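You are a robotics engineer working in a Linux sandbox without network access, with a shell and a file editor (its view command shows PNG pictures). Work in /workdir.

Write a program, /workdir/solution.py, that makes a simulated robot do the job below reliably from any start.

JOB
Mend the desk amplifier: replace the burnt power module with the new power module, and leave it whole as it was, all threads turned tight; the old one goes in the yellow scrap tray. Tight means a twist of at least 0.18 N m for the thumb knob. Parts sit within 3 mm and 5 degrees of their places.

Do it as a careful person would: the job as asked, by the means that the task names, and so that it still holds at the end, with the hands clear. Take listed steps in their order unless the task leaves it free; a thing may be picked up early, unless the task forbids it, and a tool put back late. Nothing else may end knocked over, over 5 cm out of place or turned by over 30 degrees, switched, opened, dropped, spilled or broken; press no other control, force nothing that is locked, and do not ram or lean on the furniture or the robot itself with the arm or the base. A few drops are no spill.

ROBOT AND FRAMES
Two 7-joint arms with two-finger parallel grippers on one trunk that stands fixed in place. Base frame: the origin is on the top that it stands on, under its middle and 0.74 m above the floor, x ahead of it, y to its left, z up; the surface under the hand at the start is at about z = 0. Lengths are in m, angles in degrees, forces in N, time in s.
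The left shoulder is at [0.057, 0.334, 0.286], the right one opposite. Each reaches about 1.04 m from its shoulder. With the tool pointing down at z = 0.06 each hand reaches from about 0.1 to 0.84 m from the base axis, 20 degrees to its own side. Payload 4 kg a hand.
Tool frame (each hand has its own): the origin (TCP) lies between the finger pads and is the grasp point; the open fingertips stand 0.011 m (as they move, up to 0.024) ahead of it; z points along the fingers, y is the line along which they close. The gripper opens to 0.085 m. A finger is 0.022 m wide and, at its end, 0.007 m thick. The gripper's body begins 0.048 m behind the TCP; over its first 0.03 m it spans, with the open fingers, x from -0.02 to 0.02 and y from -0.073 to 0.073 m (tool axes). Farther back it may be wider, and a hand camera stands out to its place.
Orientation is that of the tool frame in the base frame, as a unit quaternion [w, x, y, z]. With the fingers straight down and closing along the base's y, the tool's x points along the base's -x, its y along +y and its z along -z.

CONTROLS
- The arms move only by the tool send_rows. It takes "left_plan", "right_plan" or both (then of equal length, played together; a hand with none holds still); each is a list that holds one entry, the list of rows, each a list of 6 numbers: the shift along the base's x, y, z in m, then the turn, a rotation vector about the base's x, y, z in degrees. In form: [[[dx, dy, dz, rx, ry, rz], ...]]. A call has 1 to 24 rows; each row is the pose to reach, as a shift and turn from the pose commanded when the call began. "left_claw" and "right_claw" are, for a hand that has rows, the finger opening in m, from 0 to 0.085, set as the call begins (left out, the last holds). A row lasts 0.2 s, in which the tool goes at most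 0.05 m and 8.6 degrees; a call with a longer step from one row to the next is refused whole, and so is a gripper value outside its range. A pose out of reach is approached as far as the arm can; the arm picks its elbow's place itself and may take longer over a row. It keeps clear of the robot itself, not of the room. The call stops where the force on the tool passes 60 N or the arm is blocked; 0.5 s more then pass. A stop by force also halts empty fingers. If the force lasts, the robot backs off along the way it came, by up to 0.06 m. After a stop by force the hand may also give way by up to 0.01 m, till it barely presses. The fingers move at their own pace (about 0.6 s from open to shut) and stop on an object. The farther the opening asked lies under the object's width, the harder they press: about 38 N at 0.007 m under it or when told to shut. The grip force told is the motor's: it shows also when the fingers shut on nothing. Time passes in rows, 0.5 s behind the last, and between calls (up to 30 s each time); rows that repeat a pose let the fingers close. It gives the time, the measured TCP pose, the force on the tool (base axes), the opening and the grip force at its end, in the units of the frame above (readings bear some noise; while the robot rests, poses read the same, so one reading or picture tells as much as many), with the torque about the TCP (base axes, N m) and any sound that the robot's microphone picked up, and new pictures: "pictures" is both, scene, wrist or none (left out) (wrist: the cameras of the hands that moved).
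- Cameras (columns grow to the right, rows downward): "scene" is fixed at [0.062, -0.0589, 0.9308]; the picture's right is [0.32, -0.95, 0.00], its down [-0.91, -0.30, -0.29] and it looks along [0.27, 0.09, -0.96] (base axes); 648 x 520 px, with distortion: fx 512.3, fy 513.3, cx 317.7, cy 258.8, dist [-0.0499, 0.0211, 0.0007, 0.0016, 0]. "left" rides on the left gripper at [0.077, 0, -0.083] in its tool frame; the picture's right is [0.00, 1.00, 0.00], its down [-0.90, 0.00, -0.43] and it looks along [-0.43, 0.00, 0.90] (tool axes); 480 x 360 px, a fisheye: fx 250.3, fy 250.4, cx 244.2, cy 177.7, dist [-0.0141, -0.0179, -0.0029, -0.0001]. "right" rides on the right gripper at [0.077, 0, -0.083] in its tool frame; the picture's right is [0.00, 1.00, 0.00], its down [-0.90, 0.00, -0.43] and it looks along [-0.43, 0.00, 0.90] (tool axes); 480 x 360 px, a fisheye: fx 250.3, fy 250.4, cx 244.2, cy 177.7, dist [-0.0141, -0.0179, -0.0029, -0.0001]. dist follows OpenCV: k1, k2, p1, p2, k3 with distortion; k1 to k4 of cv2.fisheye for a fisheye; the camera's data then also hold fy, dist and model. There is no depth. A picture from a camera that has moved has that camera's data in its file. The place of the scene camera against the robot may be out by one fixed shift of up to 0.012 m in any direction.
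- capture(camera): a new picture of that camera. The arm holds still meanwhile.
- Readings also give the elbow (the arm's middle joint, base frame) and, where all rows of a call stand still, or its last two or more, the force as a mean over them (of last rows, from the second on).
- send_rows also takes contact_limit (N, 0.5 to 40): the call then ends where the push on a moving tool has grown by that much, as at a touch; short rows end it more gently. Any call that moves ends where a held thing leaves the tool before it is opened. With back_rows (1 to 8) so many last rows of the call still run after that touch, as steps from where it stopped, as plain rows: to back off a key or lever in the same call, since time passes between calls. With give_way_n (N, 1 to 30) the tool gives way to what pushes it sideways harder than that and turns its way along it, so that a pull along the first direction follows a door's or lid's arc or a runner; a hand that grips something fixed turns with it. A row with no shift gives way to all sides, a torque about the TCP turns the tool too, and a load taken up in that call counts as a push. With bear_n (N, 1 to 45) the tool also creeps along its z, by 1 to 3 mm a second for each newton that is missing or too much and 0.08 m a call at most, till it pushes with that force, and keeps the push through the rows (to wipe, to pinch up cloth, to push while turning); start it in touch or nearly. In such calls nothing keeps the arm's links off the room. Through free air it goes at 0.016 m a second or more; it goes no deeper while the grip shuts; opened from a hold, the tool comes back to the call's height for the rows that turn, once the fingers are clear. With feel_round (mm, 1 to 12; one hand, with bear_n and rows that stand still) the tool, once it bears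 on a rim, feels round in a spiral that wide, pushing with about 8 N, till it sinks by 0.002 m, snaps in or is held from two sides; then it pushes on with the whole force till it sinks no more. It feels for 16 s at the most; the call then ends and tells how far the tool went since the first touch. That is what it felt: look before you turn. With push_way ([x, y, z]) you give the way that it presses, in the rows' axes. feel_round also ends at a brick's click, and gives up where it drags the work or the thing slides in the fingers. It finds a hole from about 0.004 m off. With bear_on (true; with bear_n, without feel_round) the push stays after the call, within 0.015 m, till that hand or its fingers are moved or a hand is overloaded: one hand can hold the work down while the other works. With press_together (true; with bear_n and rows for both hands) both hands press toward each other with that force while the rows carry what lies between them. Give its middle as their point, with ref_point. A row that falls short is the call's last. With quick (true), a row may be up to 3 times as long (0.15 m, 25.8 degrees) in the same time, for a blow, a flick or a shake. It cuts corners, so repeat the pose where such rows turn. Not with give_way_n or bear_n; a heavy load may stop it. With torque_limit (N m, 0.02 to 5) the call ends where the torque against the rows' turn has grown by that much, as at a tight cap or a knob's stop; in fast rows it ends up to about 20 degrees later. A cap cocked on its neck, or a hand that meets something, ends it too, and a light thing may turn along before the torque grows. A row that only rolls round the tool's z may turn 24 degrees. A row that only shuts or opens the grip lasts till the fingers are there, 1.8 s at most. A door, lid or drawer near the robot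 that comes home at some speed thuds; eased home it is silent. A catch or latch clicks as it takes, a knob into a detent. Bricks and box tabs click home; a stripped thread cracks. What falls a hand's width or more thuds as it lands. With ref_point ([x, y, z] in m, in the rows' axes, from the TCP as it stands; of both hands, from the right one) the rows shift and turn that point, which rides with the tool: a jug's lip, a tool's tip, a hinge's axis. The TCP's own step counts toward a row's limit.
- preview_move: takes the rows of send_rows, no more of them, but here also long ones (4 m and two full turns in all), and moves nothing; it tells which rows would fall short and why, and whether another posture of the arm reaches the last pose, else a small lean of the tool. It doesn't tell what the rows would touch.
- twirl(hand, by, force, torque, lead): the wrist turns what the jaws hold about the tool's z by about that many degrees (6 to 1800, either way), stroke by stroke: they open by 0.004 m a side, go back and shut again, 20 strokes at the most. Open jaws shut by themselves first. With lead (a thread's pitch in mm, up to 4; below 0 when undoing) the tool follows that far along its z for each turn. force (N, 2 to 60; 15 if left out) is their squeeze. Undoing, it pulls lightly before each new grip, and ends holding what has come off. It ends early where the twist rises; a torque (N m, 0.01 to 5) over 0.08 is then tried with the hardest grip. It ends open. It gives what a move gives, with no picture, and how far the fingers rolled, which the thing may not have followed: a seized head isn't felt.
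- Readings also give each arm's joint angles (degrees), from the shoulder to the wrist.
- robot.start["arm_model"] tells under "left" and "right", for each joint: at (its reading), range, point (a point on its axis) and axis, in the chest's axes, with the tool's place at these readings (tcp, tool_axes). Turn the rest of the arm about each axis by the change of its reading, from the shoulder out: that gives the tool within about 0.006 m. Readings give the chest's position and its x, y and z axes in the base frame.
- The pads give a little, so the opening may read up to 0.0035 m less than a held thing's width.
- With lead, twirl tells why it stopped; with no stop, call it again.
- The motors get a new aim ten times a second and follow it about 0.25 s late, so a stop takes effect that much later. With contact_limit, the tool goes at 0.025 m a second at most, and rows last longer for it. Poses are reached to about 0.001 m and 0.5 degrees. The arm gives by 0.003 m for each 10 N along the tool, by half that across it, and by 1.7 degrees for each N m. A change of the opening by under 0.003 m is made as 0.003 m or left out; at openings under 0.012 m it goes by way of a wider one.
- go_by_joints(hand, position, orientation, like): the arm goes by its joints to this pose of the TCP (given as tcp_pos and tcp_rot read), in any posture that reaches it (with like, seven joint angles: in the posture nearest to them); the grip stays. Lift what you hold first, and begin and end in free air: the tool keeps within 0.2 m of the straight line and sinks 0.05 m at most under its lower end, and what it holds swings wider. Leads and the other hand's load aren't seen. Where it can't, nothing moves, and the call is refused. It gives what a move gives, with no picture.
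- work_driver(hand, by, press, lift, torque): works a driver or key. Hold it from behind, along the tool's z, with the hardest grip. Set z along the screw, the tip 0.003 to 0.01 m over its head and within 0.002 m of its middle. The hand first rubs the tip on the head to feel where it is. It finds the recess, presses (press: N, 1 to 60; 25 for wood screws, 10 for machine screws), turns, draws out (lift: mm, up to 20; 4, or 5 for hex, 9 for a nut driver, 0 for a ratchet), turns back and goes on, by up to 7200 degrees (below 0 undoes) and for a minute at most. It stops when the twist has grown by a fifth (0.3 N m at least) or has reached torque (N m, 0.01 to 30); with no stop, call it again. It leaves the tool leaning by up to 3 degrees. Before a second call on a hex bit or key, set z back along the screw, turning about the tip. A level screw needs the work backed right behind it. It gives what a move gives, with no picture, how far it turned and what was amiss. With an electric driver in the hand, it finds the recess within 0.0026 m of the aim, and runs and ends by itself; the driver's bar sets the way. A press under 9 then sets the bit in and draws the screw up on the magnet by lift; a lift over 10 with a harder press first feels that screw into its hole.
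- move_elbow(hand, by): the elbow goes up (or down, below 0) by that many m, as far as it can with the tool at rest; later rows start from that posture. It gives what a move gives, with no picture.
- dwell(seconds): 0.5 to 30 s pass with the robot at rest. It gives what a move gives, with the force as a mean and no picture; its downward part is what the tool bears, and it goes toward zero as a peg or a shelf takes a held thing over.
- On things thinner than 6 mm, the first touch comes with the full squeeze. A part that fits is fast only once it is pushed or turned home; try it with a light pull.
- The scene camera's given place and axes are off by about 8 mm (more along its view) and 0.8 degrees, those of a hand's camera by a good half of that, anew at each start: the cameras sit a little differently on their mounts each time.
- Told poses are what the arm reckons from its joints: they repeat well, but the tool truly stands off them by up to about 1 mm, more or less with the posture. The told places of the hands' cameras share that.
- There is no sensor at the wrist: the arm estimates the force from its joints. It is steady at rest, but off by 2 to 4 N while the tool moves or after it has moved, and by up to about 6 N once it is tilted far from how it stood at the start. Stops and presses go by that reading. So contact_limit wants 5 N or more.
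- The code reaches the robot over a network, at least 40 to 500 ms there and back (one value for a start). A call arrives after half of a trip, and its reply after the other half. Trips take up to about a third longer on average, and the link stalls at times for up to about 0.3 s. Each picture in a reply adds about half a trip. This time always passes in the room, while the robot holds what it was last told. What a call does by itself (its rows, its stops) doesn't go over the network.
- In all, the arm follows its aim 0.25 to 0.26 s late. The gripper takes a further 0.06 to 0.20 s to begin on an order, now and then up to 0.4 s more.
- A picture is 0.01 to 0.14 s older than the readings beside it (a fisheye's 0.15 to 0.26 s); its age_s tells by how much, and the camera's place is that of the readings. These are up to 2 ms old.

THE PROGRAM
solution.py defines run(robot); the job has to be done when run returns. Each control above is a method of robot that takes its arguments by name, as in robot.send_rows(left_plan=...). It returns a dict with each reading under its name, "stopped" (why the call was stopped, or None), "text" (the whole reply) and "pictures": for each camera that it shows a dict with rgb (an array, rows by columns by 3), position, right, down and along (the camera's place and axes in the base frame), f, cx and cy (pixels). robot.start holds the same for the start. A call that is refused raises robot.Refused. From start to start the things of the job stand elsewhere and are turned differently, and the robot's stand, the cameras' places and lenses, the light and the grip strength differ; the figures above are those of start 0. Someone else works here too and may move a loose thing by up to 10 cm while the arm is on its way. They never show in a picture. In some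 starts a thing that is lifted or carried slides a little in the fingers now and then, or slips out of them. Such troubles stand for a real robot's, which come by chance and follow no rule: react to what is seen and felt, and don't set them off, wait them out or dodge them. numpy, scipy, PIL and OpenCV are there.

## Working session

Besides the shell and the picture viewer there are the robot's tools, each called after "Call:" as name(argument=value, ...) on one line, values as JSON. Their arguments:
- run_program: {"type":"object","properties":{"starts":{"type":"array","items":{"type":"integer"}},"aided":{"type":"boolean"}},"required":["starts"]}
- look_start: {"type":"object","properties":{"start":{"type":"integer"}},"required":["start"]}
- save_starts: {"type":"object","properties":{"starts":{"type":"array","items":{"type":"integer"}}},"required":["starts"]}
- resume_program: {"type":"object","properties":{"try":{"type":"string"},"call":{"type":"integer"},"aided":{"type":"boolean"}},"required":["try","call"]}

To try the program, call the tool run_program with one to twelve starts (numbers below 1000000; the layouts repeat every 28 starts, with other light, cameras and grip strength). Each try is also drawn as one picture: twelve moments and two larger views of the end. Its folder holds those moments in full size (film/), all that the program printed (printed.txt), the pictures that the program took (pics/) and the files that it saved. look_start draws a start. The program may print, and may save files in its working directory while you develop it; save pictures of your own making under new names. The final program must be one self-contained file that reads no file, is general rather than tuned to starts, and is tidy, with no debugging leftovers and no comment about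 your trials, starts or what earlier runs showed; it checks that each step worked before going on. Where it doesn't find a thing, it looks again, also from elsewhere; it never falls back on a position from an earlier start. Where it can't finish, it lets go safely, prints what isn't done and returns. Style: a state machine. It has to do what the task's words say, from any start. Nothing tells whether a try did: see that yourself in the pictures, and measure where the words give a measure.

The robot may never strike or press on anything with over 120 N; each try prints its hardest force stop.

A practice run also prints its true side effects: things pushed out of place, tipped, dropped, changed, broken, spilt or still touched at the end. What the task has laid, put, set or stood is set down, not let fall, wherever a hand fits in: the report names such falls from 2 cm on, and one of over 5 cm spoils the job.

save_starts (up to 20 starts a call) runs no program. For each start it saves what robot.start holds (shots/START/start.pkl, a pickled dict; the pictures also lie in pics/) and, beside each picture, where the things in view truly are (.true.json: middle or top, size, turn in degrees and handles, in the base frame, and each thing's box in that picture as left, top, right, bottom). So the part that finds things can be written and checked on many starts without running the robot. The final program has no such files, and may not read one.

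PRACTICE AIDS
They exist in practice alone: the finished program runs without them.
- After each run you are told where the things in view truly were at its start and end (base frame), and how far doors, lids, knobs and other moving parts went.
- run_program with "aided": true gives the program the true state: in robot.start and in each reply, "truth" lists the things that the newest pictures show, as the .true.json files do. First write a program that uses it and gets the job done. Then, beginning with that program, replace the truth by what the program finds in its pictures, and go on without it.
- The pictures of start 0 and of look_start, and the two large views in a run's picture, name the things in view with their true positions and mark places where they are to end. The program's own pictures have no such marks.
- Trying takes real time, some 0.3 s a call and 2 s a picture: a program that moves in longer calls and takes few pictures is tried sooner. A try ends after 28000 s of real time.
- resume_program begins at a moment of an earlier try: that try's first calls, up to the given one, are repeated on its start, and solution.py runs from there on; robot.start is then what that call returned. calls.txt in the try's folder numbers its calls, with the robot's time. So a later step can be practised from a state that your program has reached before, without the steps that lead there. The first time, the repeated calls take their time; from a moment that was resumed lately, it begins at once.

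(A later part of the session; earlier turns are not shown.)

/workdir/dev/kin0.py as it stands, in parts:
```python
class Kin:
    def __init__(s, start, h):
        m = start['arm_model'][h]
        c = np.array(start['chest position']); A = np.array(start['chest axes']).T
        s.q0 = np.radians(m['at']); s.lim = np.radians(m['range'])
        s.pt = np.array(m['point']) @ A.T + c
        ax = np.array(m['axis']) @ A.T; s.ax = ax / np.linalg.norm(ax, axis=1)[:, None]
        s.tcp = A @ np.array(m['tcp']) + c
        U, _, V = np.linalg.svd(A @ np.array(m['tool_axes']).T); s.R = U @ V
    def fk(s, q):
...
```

View /workdir/tmp/m1.png

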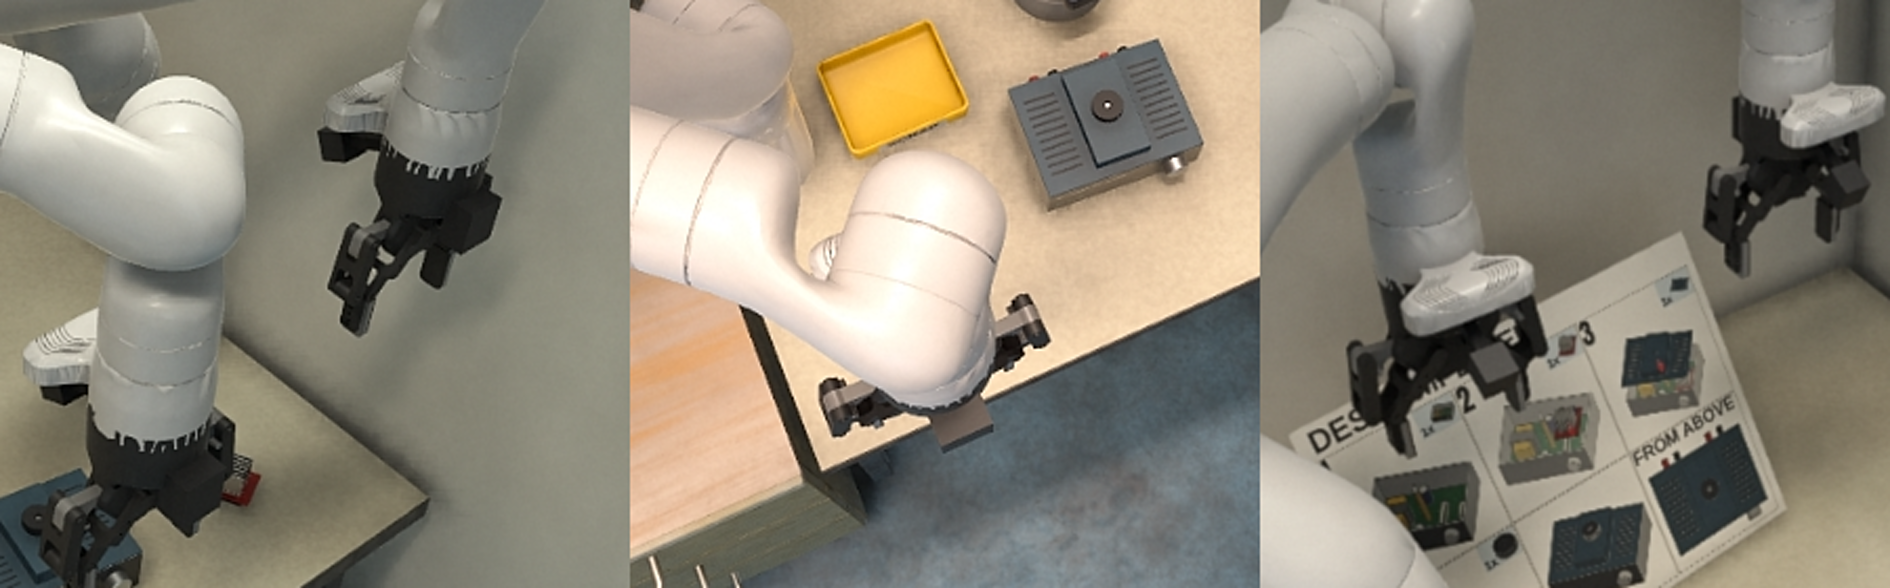

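```bash
mkdir -p /workdir/dev/src && cd /workdir/dev/src && cat > 00_head.py <<'E'
"""Mend the desk amplifier: swap its burnt power module for the new one.

The job runs as a state machine (class Job): knob off, lid off, old module into
the tray, new module in, lid on, knob tight, hands clear.  Things are found with
the hand cameras, every move is checked against a model of the room, and every
step is verified before the next one begins.

Lengths are in metres and angles in degrees.  A pose is a 4 x 4 matrix in the
base frame; a thing's own frame stands upright under the middle of its foot.
"""
import math
from dataclasses import dataclass, field

import cv2
import numpy as np
from scipy.spatial.transform import Rotation

HANDS = ("left", "right")


class Trouble(Exception):
    """A step did not come out as it should."""


class Slipped(Trouble):
    """The thing in the fingers has left them."""


# ---------------------------------------------------------------- geometry

FACE_DOWN = np.diag([-1.0, 1.0, -1.0, 1.0])


def upright(x=0.0, y=0.0, z=0.0, yaw=0.0):
    c, s = math.cos(math.radians(yaw)), math.sin(math.radians(yaw))
    return np.array([[c, -s, 0, x], [s, c, 0, y], [0, 0, 1, z], [0, 0, 0, 1.0]])


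def pointing_down(x=0.0, y=0.0, z=0.0, yaw=0.0):
    return upright(x, y, z, yaw) @ FACE_DOWN


def frame(position, axes):
    pose = np.eye(4)
    pose[:3, :3], pose[:3, 3] = axes, position
    return pose


def twist(step):
    """The pose for three shifts and a rotation vector."""
    return frame(step[:3], Rotation.from_rotvec(step[3:], degrees=True).as_matrix())


def raised(pose, height):
    return upright(z=height) @ pose


def inverse(pose):
    return frame(-pose[:3, :3].T @ pose[:3, 3], pose[:3, :3].T)


def placed(pose, points):
    return np.asarray(points) @ pose[:3, :3].T + pose[:3, 3]


def yaw_of(pose):
    return math.degrees(math.atan2(-pose[0, 1], pose[1, 1]))


def wrapped(angle, period=360.0):
    return (angle + period / 2) % period - period / 2


def apart(a, b):
    """Level distance between two poses."""
    return float(np.hypot(*(a[:2, 3] - b[:2, 3])))


def unit(vectors):
    return vectors / np.maximum(np.linalg.norm(vectors, axis=-1, keepdims=True), 1e-12)


def fingertip_lead(opening):
    """How far the fingertips stand ahead of the TCP."""
    return float(np.interp(opening, [0.015, 0.028, 0.05, 0.075, 0.085],
                           [0.0242, 0.0225, 0.020, 0.0136, 0.011]))


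E
cat > 10_arm.py <<'E'
# ---------------------------------------------------------------- arms and room

class Arm:
    """Kinematics of one arm, for many postures at a time."""

    def __init__(self, start, hand):
        model = start["arm_model"][hand]
        chest = frame(start["chest position"], np.array(start["chest axes"]).T)
        self.rest = np.array(model["at"])
        self.low, self.high = np.array(model["range"]).T
        self.points = placed(chest, model["point"])
        self.axes = unit(np.array(model["axis"]) @ chest[:3, :3].T)
        tool_axes = Rotation.from_matrix(np.array(model["tool_axes"]).T).as_matrix()
        self.tool = chest @ frame(model["tcp"], tool_axes)
        joints, axes, tool = (part[0] for part in self.chain(np.zeros(7)))
        self.signs = np.sign(axes[np.arange(7), [2, 1, 2, 1, 2, 1, 2]])
        self.shoulder = np.array([*joints[0, :2], joints[1, 2]])
        self.upper, self.fore, self.wrist = np.diff([*joints[[1, 3, 5], 2], tool[2, 3]])
        self.upright_axes = tool[:3, :3]

    def chain(self, postures):
        """Joint places, joint axes and tool poses."""
        turns = np.radians(np.atleast_2d(postures) - self.rest)
        count = len(turns)
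        turned, moved = np.tile(np.eye(3), (count, 1, 1)), np.zeros((count, 3))
        joints, axes = np.empty((count, 7, 3)), np.empty((count, 7, 3))
        for i, (point, axis) in enumerate(zip(self.points, self.axes)):
            joints[:, i], axes[:, i] = turned @ point + moved, turned @ axis
            turned = turned @ Rotation.from_rotvec(turns[:, i, None] * axis).as_matrix()
            moved = joints[:, i] - turned @ point
        tools = np.tile(np.eye(4), (count, 1, 1))
        tools[:, :3, :3], tools[:, :3, 3] = turned, moved
        return joints, axes, tools @ self.tool

    def nearer(self, postures, goals):
        """One least-motion step toward the goal poses, and how far off they were."""
        joints, axes, tools = self.chain(postures)
        spin = goals[:, :3, :3] @ tools[:, :3, :3].transpose(0, 2, 1)
        error = np.hstack([goals[:, :3, 3] - tools[:, :3, 3], Rotation.from_matrix(spin).as_rotvec()])
        jacobian = np.concatenate([np.cross(axes, tools[:, None, :3, 3] - joints), axes], axis=2)
        step = error[:, None] @ np.linalg.pinv(jacobian, rcond=1e-3)
        return postures + np.degrees(step[:, 0]), np.linalg.norm(error, axis=1)

    def solve(self, goals, swivels):
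        """Postures for tool poses with the elbow swung aside by the swivels; NaN where there is none."""
        goals = np.broadcast_to(goals, (len(swivels), 4, 4))
        reach = goals[:, :3, 3] - self.wrist * goals[:, :3, 2] - self.shoulder
        span = np.clip(np.linalg.norm(reach, axis=1, keepdims=True), 0.2, self.upper + self.fore - 0.01)
        ahead = unit(reach)
        aside = unit(np.cross([0, 0, 1], ahead))
        swing = np.radians(swivels)[:, None]
        out = np.cos(swing) * np.cross(ahead, aside) + np.sin(swing) * aside
        along = (self.upper ** 2 - self.fore ** 2 + span ** 2) / (2 * span)
        elbow = along * ahead + np.sqrt(self.upper ** 2 - along ** 2) * out
        upper, fore = unit(elbow), unit(span * ahead - elbow)
        hinge = unit(np.cross(upper, fore))
        at_shoulder = np.stack([np.cross(hinge, upper), hinge, upper], axis=2)
        at_elbow = np.stack([np.cross(hinge, fore), hinge, fore], axis=2)
        at_wrist = at_elbow.transpose(0, 2, 1) @ goals[:, :3, :3] @ self.upright_axes.T
        bend = np.arccos(np.clip(np.sum(upper * fore, axis=1), -1, 1))
        postures = np.degrees(np.column_stack([self._roll_bend_roll(at_shoulder), bend,
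                                               self._roll_bend_roll(at_wrist)])) * self.signs
        for _ in range(4):
            postures, miss = self.nearer(postures, goals)
        postures = wrapped(postures)
        postures[(miss > 5e-4) | (self.slack(postures) < 0)] = np.nan
        return postures

    @staticmethod
    def _roll_bend_roll(axes):
        return np.column_stack([np.arctan2(axes[:, 1, 2], axes[:, 0, 2]),
                                np.arccos(np.clip(axes[:, 2, 2], -1, 1)),
                                np.arctan2(axes[:, 2, 1], -axes[:, 2, 0])])

    def slack(self, postures):
        """Degrees left to the nearest joint limit."""
        return np.minimum(postures - self.low, self.high - postures).min(axis=-1)

    def parked(self):
        """Leaning back with the hand held high, out of the other arm's way."""
        side = np.sign(self.shoulder[1])
        return np.array([-10.0 * side, -25, 0, 70, 0, 70, 0]) * self.signs

    def balls(self, postures, opening, load=None):
        """Centres and radii of balls that cover the arm; the first nine cover foot and upper arm."""
        joints, axes, tools = self.chain(postures)
        shoulder, elbow, wrist = joints[:, 1], joints[:, 3], joints[:, 5]
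        links = [(np.broadcast_to([*self.shoulder[:2], z], elbow.shape), 0.047)
                 for z in (0.05, 0.09, 0.13, 0.17, 0.22)]
        links += [(shoulder + t * (elbow - shoulder), r) for t, r in
                  ((0, 0.062), (0.2, 0.052), (0.4, 0.05), (0.6, 0.05), (0.8, 0.055), (1, 0.07))]
        links += [(elbow + t * (wrist - elbow), r) for t, r in
                  ((0.25, 0.055), (0.45, 0.047), (0.65, 0.042), (0.82, 0.045), (1, 0.055))]
        hand = self._hand_balls(opening)
        if load is not None:
            hand = np.vstack([hand, load])
        in_base = hand[:, :3] @ tools[:, :3, :3].transpose(0, 2, 1) + tools[:, None, :3, 3]
        centres = np.concatenate([np.stack([centre for centre, _ in links], axis=1), in_base], axis=1)
        return centres, np.concatenate([[radius for _, radius in links], hand[:, 3]])

    @staticmethod
    def _hand_balls(opening):
        half, tip = opening / 2, fingertip_lead(opening)
        balls = [(0, 0, z, 0.041) for z in (-0.25, -0.2, -0.16, -0.12)]
        balls += [(0.082, 0, -0.095, 0.022), (0.045, 0, -0.11, 0.022), (-0.04, 0, -0.11, 0.027)]
        for side in (-1, 1):
            balls += [(0.055, side * 0.025, -0.16, 0.025), (0, side * 0.02, -0.08, 0.03),
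                      (0, side * 0.053, tip - 0.102, 0.018), (0, side * (half + 0.019), tip - 0.056, 0.015)]
            for x in (-0.006, 0.006):
                balls += [(x, side * (half + 0.003), tip - 0.005, 0.005),
                          (x, side * (half + 0.006), tip - 0.027, 0.007)]
        return np.array(balls)


class Room:
    """What an arm must keep clear of: the stand, walls close beside it, the other arm and the things."""

    SIDE_WALL, BACK_WALL = 0.45, -0.35
    MAST = (((0, 0, 0), (0, 0, 0.05), 0.048),
            ((-0.09, 0, 0.085), (0.062, 0, 0.085), 0.032),
            ((0, 0, 0.1), (-0.155, 0, 0.75), 0.027),
            ((-0.155, 0, 0.75), (-0.12, 0, 0.9), 0.06))
    CLUTTER_HEIGHT, CLUTTER_SLOPE = 0.27, 0.3

    def __init__(self):
        self.boxes = {}
        self.open_ground = None

    def clearances(self, centres, radii, other_arm, touching=()):
        """Per posture the gap to: left wall, right wall, stand and arms, table and things, unknown clutter."""
        far, size = centres[:, 9:], radii[9:]
        x, y, z = np.moveaxis(far, 2, 0)
        stand = [x - self.BACK_WALL]
        for a, b, radius in self.MAST:
            way = np.subtract(b, a)
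            share = np.clip((far - a) @ way / (way @ way), 0, 1)
            stand.append(np.linalg.norm(far - a - share[..., None] * way, axis=2) - radius)
        stand.append((np.linalg.norm(far[:, :, None] - other_arm[0], axis=3) - other_arm[1]).min(axis=2))
        own = (np.linalg.norm(far[:, :, None] - centres[:, None, :8], axis=3) - radii[:8]).min(axis=2)
        stand.append(own)
        things = [z + 0.01]
        for name, (pose, box) in self.boxes.items():
            if name not in touching:
                beyond = np.abs(placed(inverse(pose), far) - [0, 0, box[2] / 2]) - np.array(box) / 2
                things.append(np.linalg.norm(np.maximum(beyond, 0), axis=2) + np.minimum(beyond.max(axis=2), 0))
        clutter = z - self.CLUTTER_HEIGHT
        if self.open_ground is not None:
            clutter = np.maximum(clutter, GROUND.read(self.open_ground, far) + self.CLUTTER_SLOPE * z)
        gaps = (self.SIDE_WALL - y, self.SIDE_WALL + y, np.min(stand, axis=0), np.min(things, axis=0), clutter)
        return np.stack([(gap - size).min(axis=1) for gap in gaps], axis=1)


E
cat > 30_body.py <<'E'
# ---------------------------------------------------------------- moving

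class Hand:
    """One arm with its gripper and camera."""

    MARGIN = np.array([0.02, 0.02, 0.02, 0.015, 0.015])
    SWIVELS = np.arange(-60.0, 61.0, 10.0)

    def __init__(self, link, room, name):
        self.link, self.room, self.name = link, room, name
        self.arm = Arm(link.reply, name)
        self.other = None
        self.mount = np.eye(4)
        self.calibrated = False
        self.load = None
        self.load_pose = None

    def reading(self, what):
        return self.link.reply[f"{self.name}_{what}"]

    @property
    def tool(self):
        w, x, y, z = self.reading("tcp_rot")
        return frame(self.reading("tcp_pos"), Rotation.from_quat([x, y, z, w]).as_matrix())

    @property
    def posture(self):
        return np.array(self.reading("joint angles"))

    @property
    def opening(self):
        return self.reading("gripper_width")

    def gaps(self, postures, opening=None, touching=(), load=None):
        """Clearances of this arm in these postures, with what it holds or would hold."""
        if load is None and self.load is not None:
            load = self.load.balls(self.load_pose)
        centres, radii = self.arm.balls(postures, self.opening if opening is None else opening, load)
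        others, sizes = self.other.arm.balls(self.other.posture, self.other.opening)
        return self.room.clearances(centres, radii, (others[0], sizes), touching)

    def rate(self, goals, opening=None, touching=(), load=None):
        """The best elbow swivel for working at these tool poses: (merit, least gap, first posture)."""
        merit, least = -np.abs(self.SWIVELS) * 1e-4, np.full(len(self.SWIVELS), np.inf)
        solved = [self.arm.solve(goal, self.SWIVELS) for goal in goals]
        usable = np.all([np.abs(postures - solved[0]).max(axis=1) < 150 for postures in solved], axis=0)
        if not usable.any():
            return -np.inf, -np.inf, None
        roomy, slack = least.copy(), least.copy()
        for postures in solved:
            gaps = self.gaps(postures[usable], opening, touching, load)
            least[usable] = np.minimum(least[usable], gaps[:, :4].min(axis=1))
            roomy[usable] = np.minimum(roomy[usable], np.minimum(gaps, 0.04).sum(axis=1))
            rolls = np.abs(postures[usable][:, [0, 2, 4, 6]]).max(axis=1)
            slack[usable] = np.minimum(slack[usable], np.minimum(self.arm.slack(postures[usable]) * 4, 165 - rolls))
        merit += roomy + 3 * np.minimum(least - 0.012, 0) + 2e-3 * np.minimum(slack - 20, 0)
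        best = int(np.argmax(np.where(usable, merit, -np.inf)))
        return merit[best], least[best], solved[0][best]

    def _way_is_free(self, a, b, needed, touching):
        share = np.linspace(0, 1, 2 + int(np.abs(b - a).max() / 3))[:, None]
        return bool(np.all(self.gaps(a + share * (b - a), touching=touching) >= needed))

    def _detours(self, a, b, count=150):
        """Postures to go by: the tool pointing down between the two ends and, with empty fingers, any."""
        chance = np.random.default_rng(0)
        share = chance.uniform(0, 1, (count, 1))
        between = a + share * (b - a)
        ends = self.arm.chain([a, b])[2][:, :3, 3]
        spots = ends[0] + share * (ends[1] - ends[0]) + chance.normal(0, 0.06, (count, 3))
        spots[:, 2] = ends[:, 2].min() + chance.uniform(0, 0.25, count)
        vias = self.arm.solve(np.array([pointing_down(*spot) for spot in spots]), chance.normal(0, 25, count))
        vias[:, 6] = between[:, 6]
        if self.load is None:
            vias = np.vstack([vias, between + chance.normal(0, 25, (count, 7))])
        vias = vias[self.arm.slack(vias) > 2]
        return vias[np.argsort(np.linalg.norm(vias - a, axis=1) + np.linalg.norm(vias - b, axis=1))]

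    def plan(self, goal, touching=()):
        """Postures that lead to the goal posture, nowhere tighter than at the two ends."""
        here = self.posture
        ends = self.gaps(np.array([here, goal]), touching=touching).min(axis=0)
        for leeway in (0.003, 0.008):
            needed = np.minimum(self.MARGIN, ends) - leeway
            if self._way_is_free(here, goal, needed, touching):
                return [goal]
            vias = self._detours(here, goal)
            firsts, lasts = [], []
            for via in vias[np.all(self.gaps(vias, touching=touching) >= needed, axis=1)][:80]:
                first = self._way_is_free(here, via, needed, touching)
                last = self._way_is_free(via, goal, needed, touching)
                if first and last:
                    return [via, goal]
                firsts += [via] * first
                lasts += [via] * last
            for first in firsts[:8]:
                for last in lasts[:8]:
                    if self._way_is_free(first, last, needed, touching):
                        return [first, last, goal]
        raise Trouble(f"the {self.name} arm has no free way")

    def travel(self, goal, touching=()):
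        """Go to a posture by the joints, with the other arm parked."""
        for posture in self.plan(goal, touching):
            self._leg(self.posture, posture)

    def _leg(self, a, b, halvings=0):
        tools = self.arm.chain(np.linspace(a, b, 11))[2]
        path = tools[:, :3, 3]
        stray = np.linalg.norm(path - np.linspace(path[0], path[-1], 11), axis=1).max()
        sag = min(path[0, 2], path[-1, 2]) - path[:, 2].min()
        if (stray < 0.13 and sag < 0.03) or halvings == 3:
            x, y, z, w = Rotation.from_matrix(tools[-1, :3, :3]).as_quat()
            try:
                reply = self.link.call("go_by_joints", hand=self.name, position=path[-1].tolist(),
                                       orientation=[w, x, y, z], like=b.tolist())
            except self.link.robot.Refused as refusal:
                if halvings == 3:
                    raise Trouble(f"the {self.name} arm refused a move: {refusal}") from None
            else:
                self.check_load()
                if reply["stopped"]:
                    raise Trouble(f"the {self.name} arm stopped on its way: {reply['stopped']}")
                return
        self._leg(a, (a + b) / 2, halvings + 1)
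        self._leg((a + b) / 2, b, halvings + 1)

    def park(self):
        goal = self.arm.parked()
        if np.abs(self.posture - goal)[:6].max() > 8:
            goal[6] = self.posture[6]
            self.travel(goal)

    def rows(self, rows, opening=None, **options):
        if opening is not None:
            options[f"{self.name}_claw"] = opening
        return self.link.call("send_rows", **{f"{self.name}_plan": [np.asarray(rows, float).tolist()]}, **options)

    def glide(self, goal, step=0.03, **options):
        """Move the tool in a straight line; the reply tells whether something stopped it."""
        tool = self.tool
        turn = Rotation.from_matrix(goal[:3, :3] @ tool[:3, :3].T).as_rotvec(degrees=True)
        shift = goal[:3, 3] - tool[:3, 3]
        count = int(np.clip(math.ceil(max(np.linalg.norm(shift) / step, np.linalg.norm(turn) / 6)), 1, 24))
        reply = self.rows(np.linspace(0, [*shift, *turn], count + 1)[1:], **options)
        self.check_load()
        return reply

    def set_fingers(self, opening):
        return self.rows(np.zeros((1, 6)), opening)

    def check_load(self):
        if self.load is not None and self.opening < self.load.width - 0.006:
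            name, self.load = self.load.name, None
            raise Slipped(f"the {name} slipped out of the fingers")

    def look(self):
        picture = self.link.robot.capture(camera=self.name)["pictures"][self.name]
        return View(picture, self)


class Link:
    """The robot and its latest reply."""

    def __init__(self, robot):
        self.robot, self.reply = robot, robot.start

    def call(self, control, **arguments):
        self.reply = getattr(self.robot, control)(**arguments)
        return self.reply


E
cd /workdir; cat > dev/t_plan.py <<'E'
import pickle,time,sys
src=''.join(open(f'/workdir/dev/src/{f}').read() for f in ('00_head.py','10_arm.py','30_body.py'))
exec(src)
np.set_printoptions(precision=3,suppress=True,linewidth=200)
class Fake:
    class Refused(Exception): pass
    def __init__(s,k):
        s.start=pickle.load(open(f'/workdir/shots/{k}/start.pkl','rb')); s.state=dict(s.start); s.n=0; s.t=0
        s.arms={h:Arm(s.start,h) for h in HANDS}
    def go_by_joints(s,hand,position,orientation,like):
        s.t+=0.9+np.abs(np.array(like)-s.state[hand+'_joint angles']).max()/20
        s.state=dict(s.state); s.state[hand+'_joint angles']=like; s.state[hand+'_tcp_pos']=position; s.state[hand+'_tcp_rot']=orientation; s.n+=1
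        return s.state
for k in range(28):
    r=Fake(k); link=Link(r); room=Room(); H={h:Hand(link,room,h) for h in HANDS}
    H['left'].other=H['right']; H['right'].other=H['left']
    t=time.time(); out=[]
    for h in HANDS:
        try:
            g=H[h].arm.parked(); g[6]=H[h].posture[6]
            p=H[h].plan(g); out.append((h,len(p),H[h].gaps(H[h].posture[None])[0])); H[h].park()
        except Trouble as e: out.append(str(e))
    print(k,out,r.n,'%.1f'%r.t,'%.2f'%(time.time()-t))
a=H['left'].arm; print(a.signs,a.shoulder,a.upper,a.fore,a.wrist,H['right'].arm.signs)
print(a.chain(a.parked())[0][0],a.chain(a.parked())[2])
print(a.solve(pointing_down(0.25,0,0.09,0),Hand.SWIVELS))
t=time.time(); print(H['left'].rate([pointing_down(0.25,0,0.09,0),pointing_down(0.25,0,0.19,0)]),time.time()-t)
E
python3 dev/t_plan.py
```

```text
0 [('left', 1, array([-0.094,  0.637,  0.063,  0.299,  0.019])), ('right', 1, array([ 0.515,  0.044,  0.063,  0.275, -0.005]))] 2 7.9 0.02
1 [('left', 1, array([0.048, 0.501, 0.063, 0.306, 0.026])), ('right', 1, array([0.595, 0.049, 0.063, 0.281, 0.001]))] 2 7.0 0.01
2 [('left', 1, array([ 0.085,  0.462,  0.063,  0.258, -0.022])), ('right', 1, array([0.601, 0.024, 0.063, 0.34 , 0.06 ]))] 2 6.3 0.01
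3 [('left', 1, array([0.052, 0.541, 0.063, 0.362, 0.082])), ('right', 1, array([0.536, 0.025, 0.063, 0.334, 0.054]))] 2 6.0 0.01
4 [('left', 1, array([0.146, 0.402, 0.063, 0.364, 0.084])), ('right', 1, array([0.466, 0.049, 0.063, 0.315, 0.035]))] 2 11.3 0.02
5 [('left', 1, array([-0.074,  0.596,  0.063,  0.34 ,  0.06 ])), ('right', 1, array([0.528, 0.032, 0.063, 0.345, 0.065]))] 2 8.2 0.01
6 [('left', 1, array([-0.119,  0.619,  0.063,  0.339,  0.059])), ('right', 1, array([ 0.515,  0.046,  0.063,  0.275, -0.005]))] 3 9.9 0.02
7 [('left', 1, array([0.044, 0.447, 0.063, 0.29 , 0.01 ])), ('right', 2, array([ 0.362,  0.158,  0.063,  0.271, -0.009]))] 3 11.1 0.11
8 [('left', 1, array([0.044, 0.551, 0.063, 0.288, 0.008])), ('right', 1, array([0.508, 0.039, 0.063, 0.334, 0.054]))] 2 6.1 0.01
9 [('left', 1, array([-0.06 ,  0.588,  0.063,  0.315,  0.035])), ('right', 1, array([0.487, 0.06 , 0.063, 0.321, 0.041]))] 2 8.1 0.01
10 [('left', 1, array([0.044, 0.595, 0.063, 0.359, 0.079])), ('right', 1, array([0.565, 0.011, 0.063, 0.299, 0.019]))] 2 5.8 0.01
11 [('left', 1, array([-0.058,  0.66 ,  0.063,  0.329,  0.049])), ('right', 1, array([0.473, 0.072, 0.063, 0.287, 0.007]))] 2 7.5 0.01
12 [('left', 1, array([ 0.074,  0.484,  0.063,  0.26 , -0.02 ])), ('right', 1, array([0.572, 0.019, 0.063, 0.364, 0.084]))] 2 6.5 0.01
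13 [('left', 1, array([0.066, 0.498, 0.063, 0.313, 0.033])), ('right', 1, array([ 0.635,  0.019,  0.063,  0.273, -0.007]))] 2 6.3 0.01
14 [('left', 1, array([0.04 , 0.561, 0.063, 0.361, 0.081])), ('right', 1, array([ 0.518,  0.043,  0.063,  0.278, -0.002]))] 2 5.9 0.01
15 [('left', 1, array([0.061, 0.523, 0.063, 0.313, 0.033])), ('right', 1, array([0.579, 0.01 , 0.063, 0.282, 0.002]))] 2 6.2 0.01
16 [('left', 1, array([ 0.091,  0.455,  0.063,  0.26 , -0.02 ])), ('right', 1, array([0.6  , 0.049, 0.063, 0.321, 0.041]))] 2 7.5 0.01
17 [('left', 1, array([0.013, 0.542, 0.063, 0.29 , 0.01 ])), ('right', 1, array([0.61 , 0.019, 0.063, 0.357, 0.077]))] 2 6.7 0.01
18 [('left', 1, array([-0.126,  0.629,  0.063,  0.343,  0.063])), ('right', 1, array([ 0.5  ,  0.051,  0.063,  0.268, -0.012]))] 3 10.1 0.01
19 [('left', 1, array([ 0.079,  0.466,  0.063,  0.269, -0.011])), ('right', 2, array([0.45 , 0.078, 0.063, 0.356, 0.076]))] 3 11.4 0.08
20 [('left', 1, array([0.022, 0.529, 0.063, 0.351, 0.071])), ('right', 2, array([ 0.645, -0.136,  0.063,  0.331,  0.051]))] 3 10.5 0.08
21 [('left', 1, array([ 0.081,  0.466,  0.063,  0.275, -0.005])), ('right', 2, array([ 0.72 , -0.175,  0.063,  0.327,  0.047]))] 3 10.6 0.07
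22 [('left', 1, array([ 0.019,  0.626,  0.063,  0.278, -0.002])), ('right', 1, array([0.452, 0.102, 0.063, 0.329, 0.049]))] 2 6.8 0.01
23 [('left', 1, array([0.022, 0.538, 0.063, 0.293, 0.013])), ('right', 1, array([0.602, 0.023, 0.063, 0.329, 0.049]))] 2 6.1 0.01
24 [('left', 1, array([0.043, 0.508, 0.063, 0.339, 0.059])), ('right', 1, array([0.598, 0.014, 0.063, 0.293, 0.013]))] 2 6.3 0.01
25 [('left', 1, array([0.075, 0.471, 0.063, 0.357, 0.077])), ('right', 1, array([ 0.636,  0.029,  0.063,  0.258, -0.022]))] 2 5.8 0.01
26 [('left', 1, array([0.034, 0.532, 0.063, 0.33 , 0.05 ])), ('right', 1, array([ 0.588,  0.011,  0.063,  0.279, -0.001]))] 2 6.2 0.01
27 [('left', 1, array([0.027, 0.538, 0.063, 0.282, 0.002])), ('right', 1, array([0.542, 0.019, 0.063, 0.286, 0.006]))] 2 6.3 0.01
[-1.  1.  1.  1.  1.  1.  1.] [0.06  0.33  0.286] 0.42080098284703904 0.3143992900573047 0.3095001799904793 [ 1.  1. -1.  1. -1.  1. -1.]
[[ 0.06   0.33   0.158]
 [ 0.061  0.335  0.286]
 [-0.025  0.357  0.477]
 [-0.114  0.366  0.667]
 [ 0.03   0.334  0.815]
 [ 0.104  0.321  0.89 ]
 [ 0.253  0.295  0.819]] [[[ 0.416 -0.174  0.893  0.38 ]
  [-0.073 -0.985 -0.157  0.272]
  [ 0.906 -0.    -0.423  0.759]
  [ 0.     0.     0.     1.   ]]]
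[[    nan     nan     nan     nan     nan     nan     nan]
 [    nan     nan     nan     nan     nan     nan     nan]
 [102.319  42.17   64.153 117.998 -49.459  52.668 169.839]
 [ 96.052  36.414  52.24  117.806 -40.888  45.814 161.146]
 [ 86.856  31.83   37.596 117.497 -29.861  40.27  149.984]
 [ 74.464  28.952  19.871 117.043 -16.047  36.546 136.09 ]
 [ 59.869  28.318  -0.003 116.479  -0.002  35.199 120.123]
 [ 45.589  30.117 -19.567 115.929  16.391  36.539 104.016]
 [ 33.951  33.981 -36.556 115.505  30.949  40.336  89.891]
 [ 25.619  39.249 -50.359 115.225  42.667  45.96   78.655]
 [ 20.108  45.348 -61.515 115.054  51.74   52.775  70.061]
 [ 16.7    51.914 -70.816 114.955  58.797  60.35   63.471]
 [ 14.841  58.746 -78.922 114.902  64.421  68.444  58.309]]
(np.float64(-0.030999999999999944), np.float64(0.06332039830916081), array([ 59.869,  28.318,  -0.003, 116.479,  -0.002,  35.199, 120.123])) 0.005525112152099609
```

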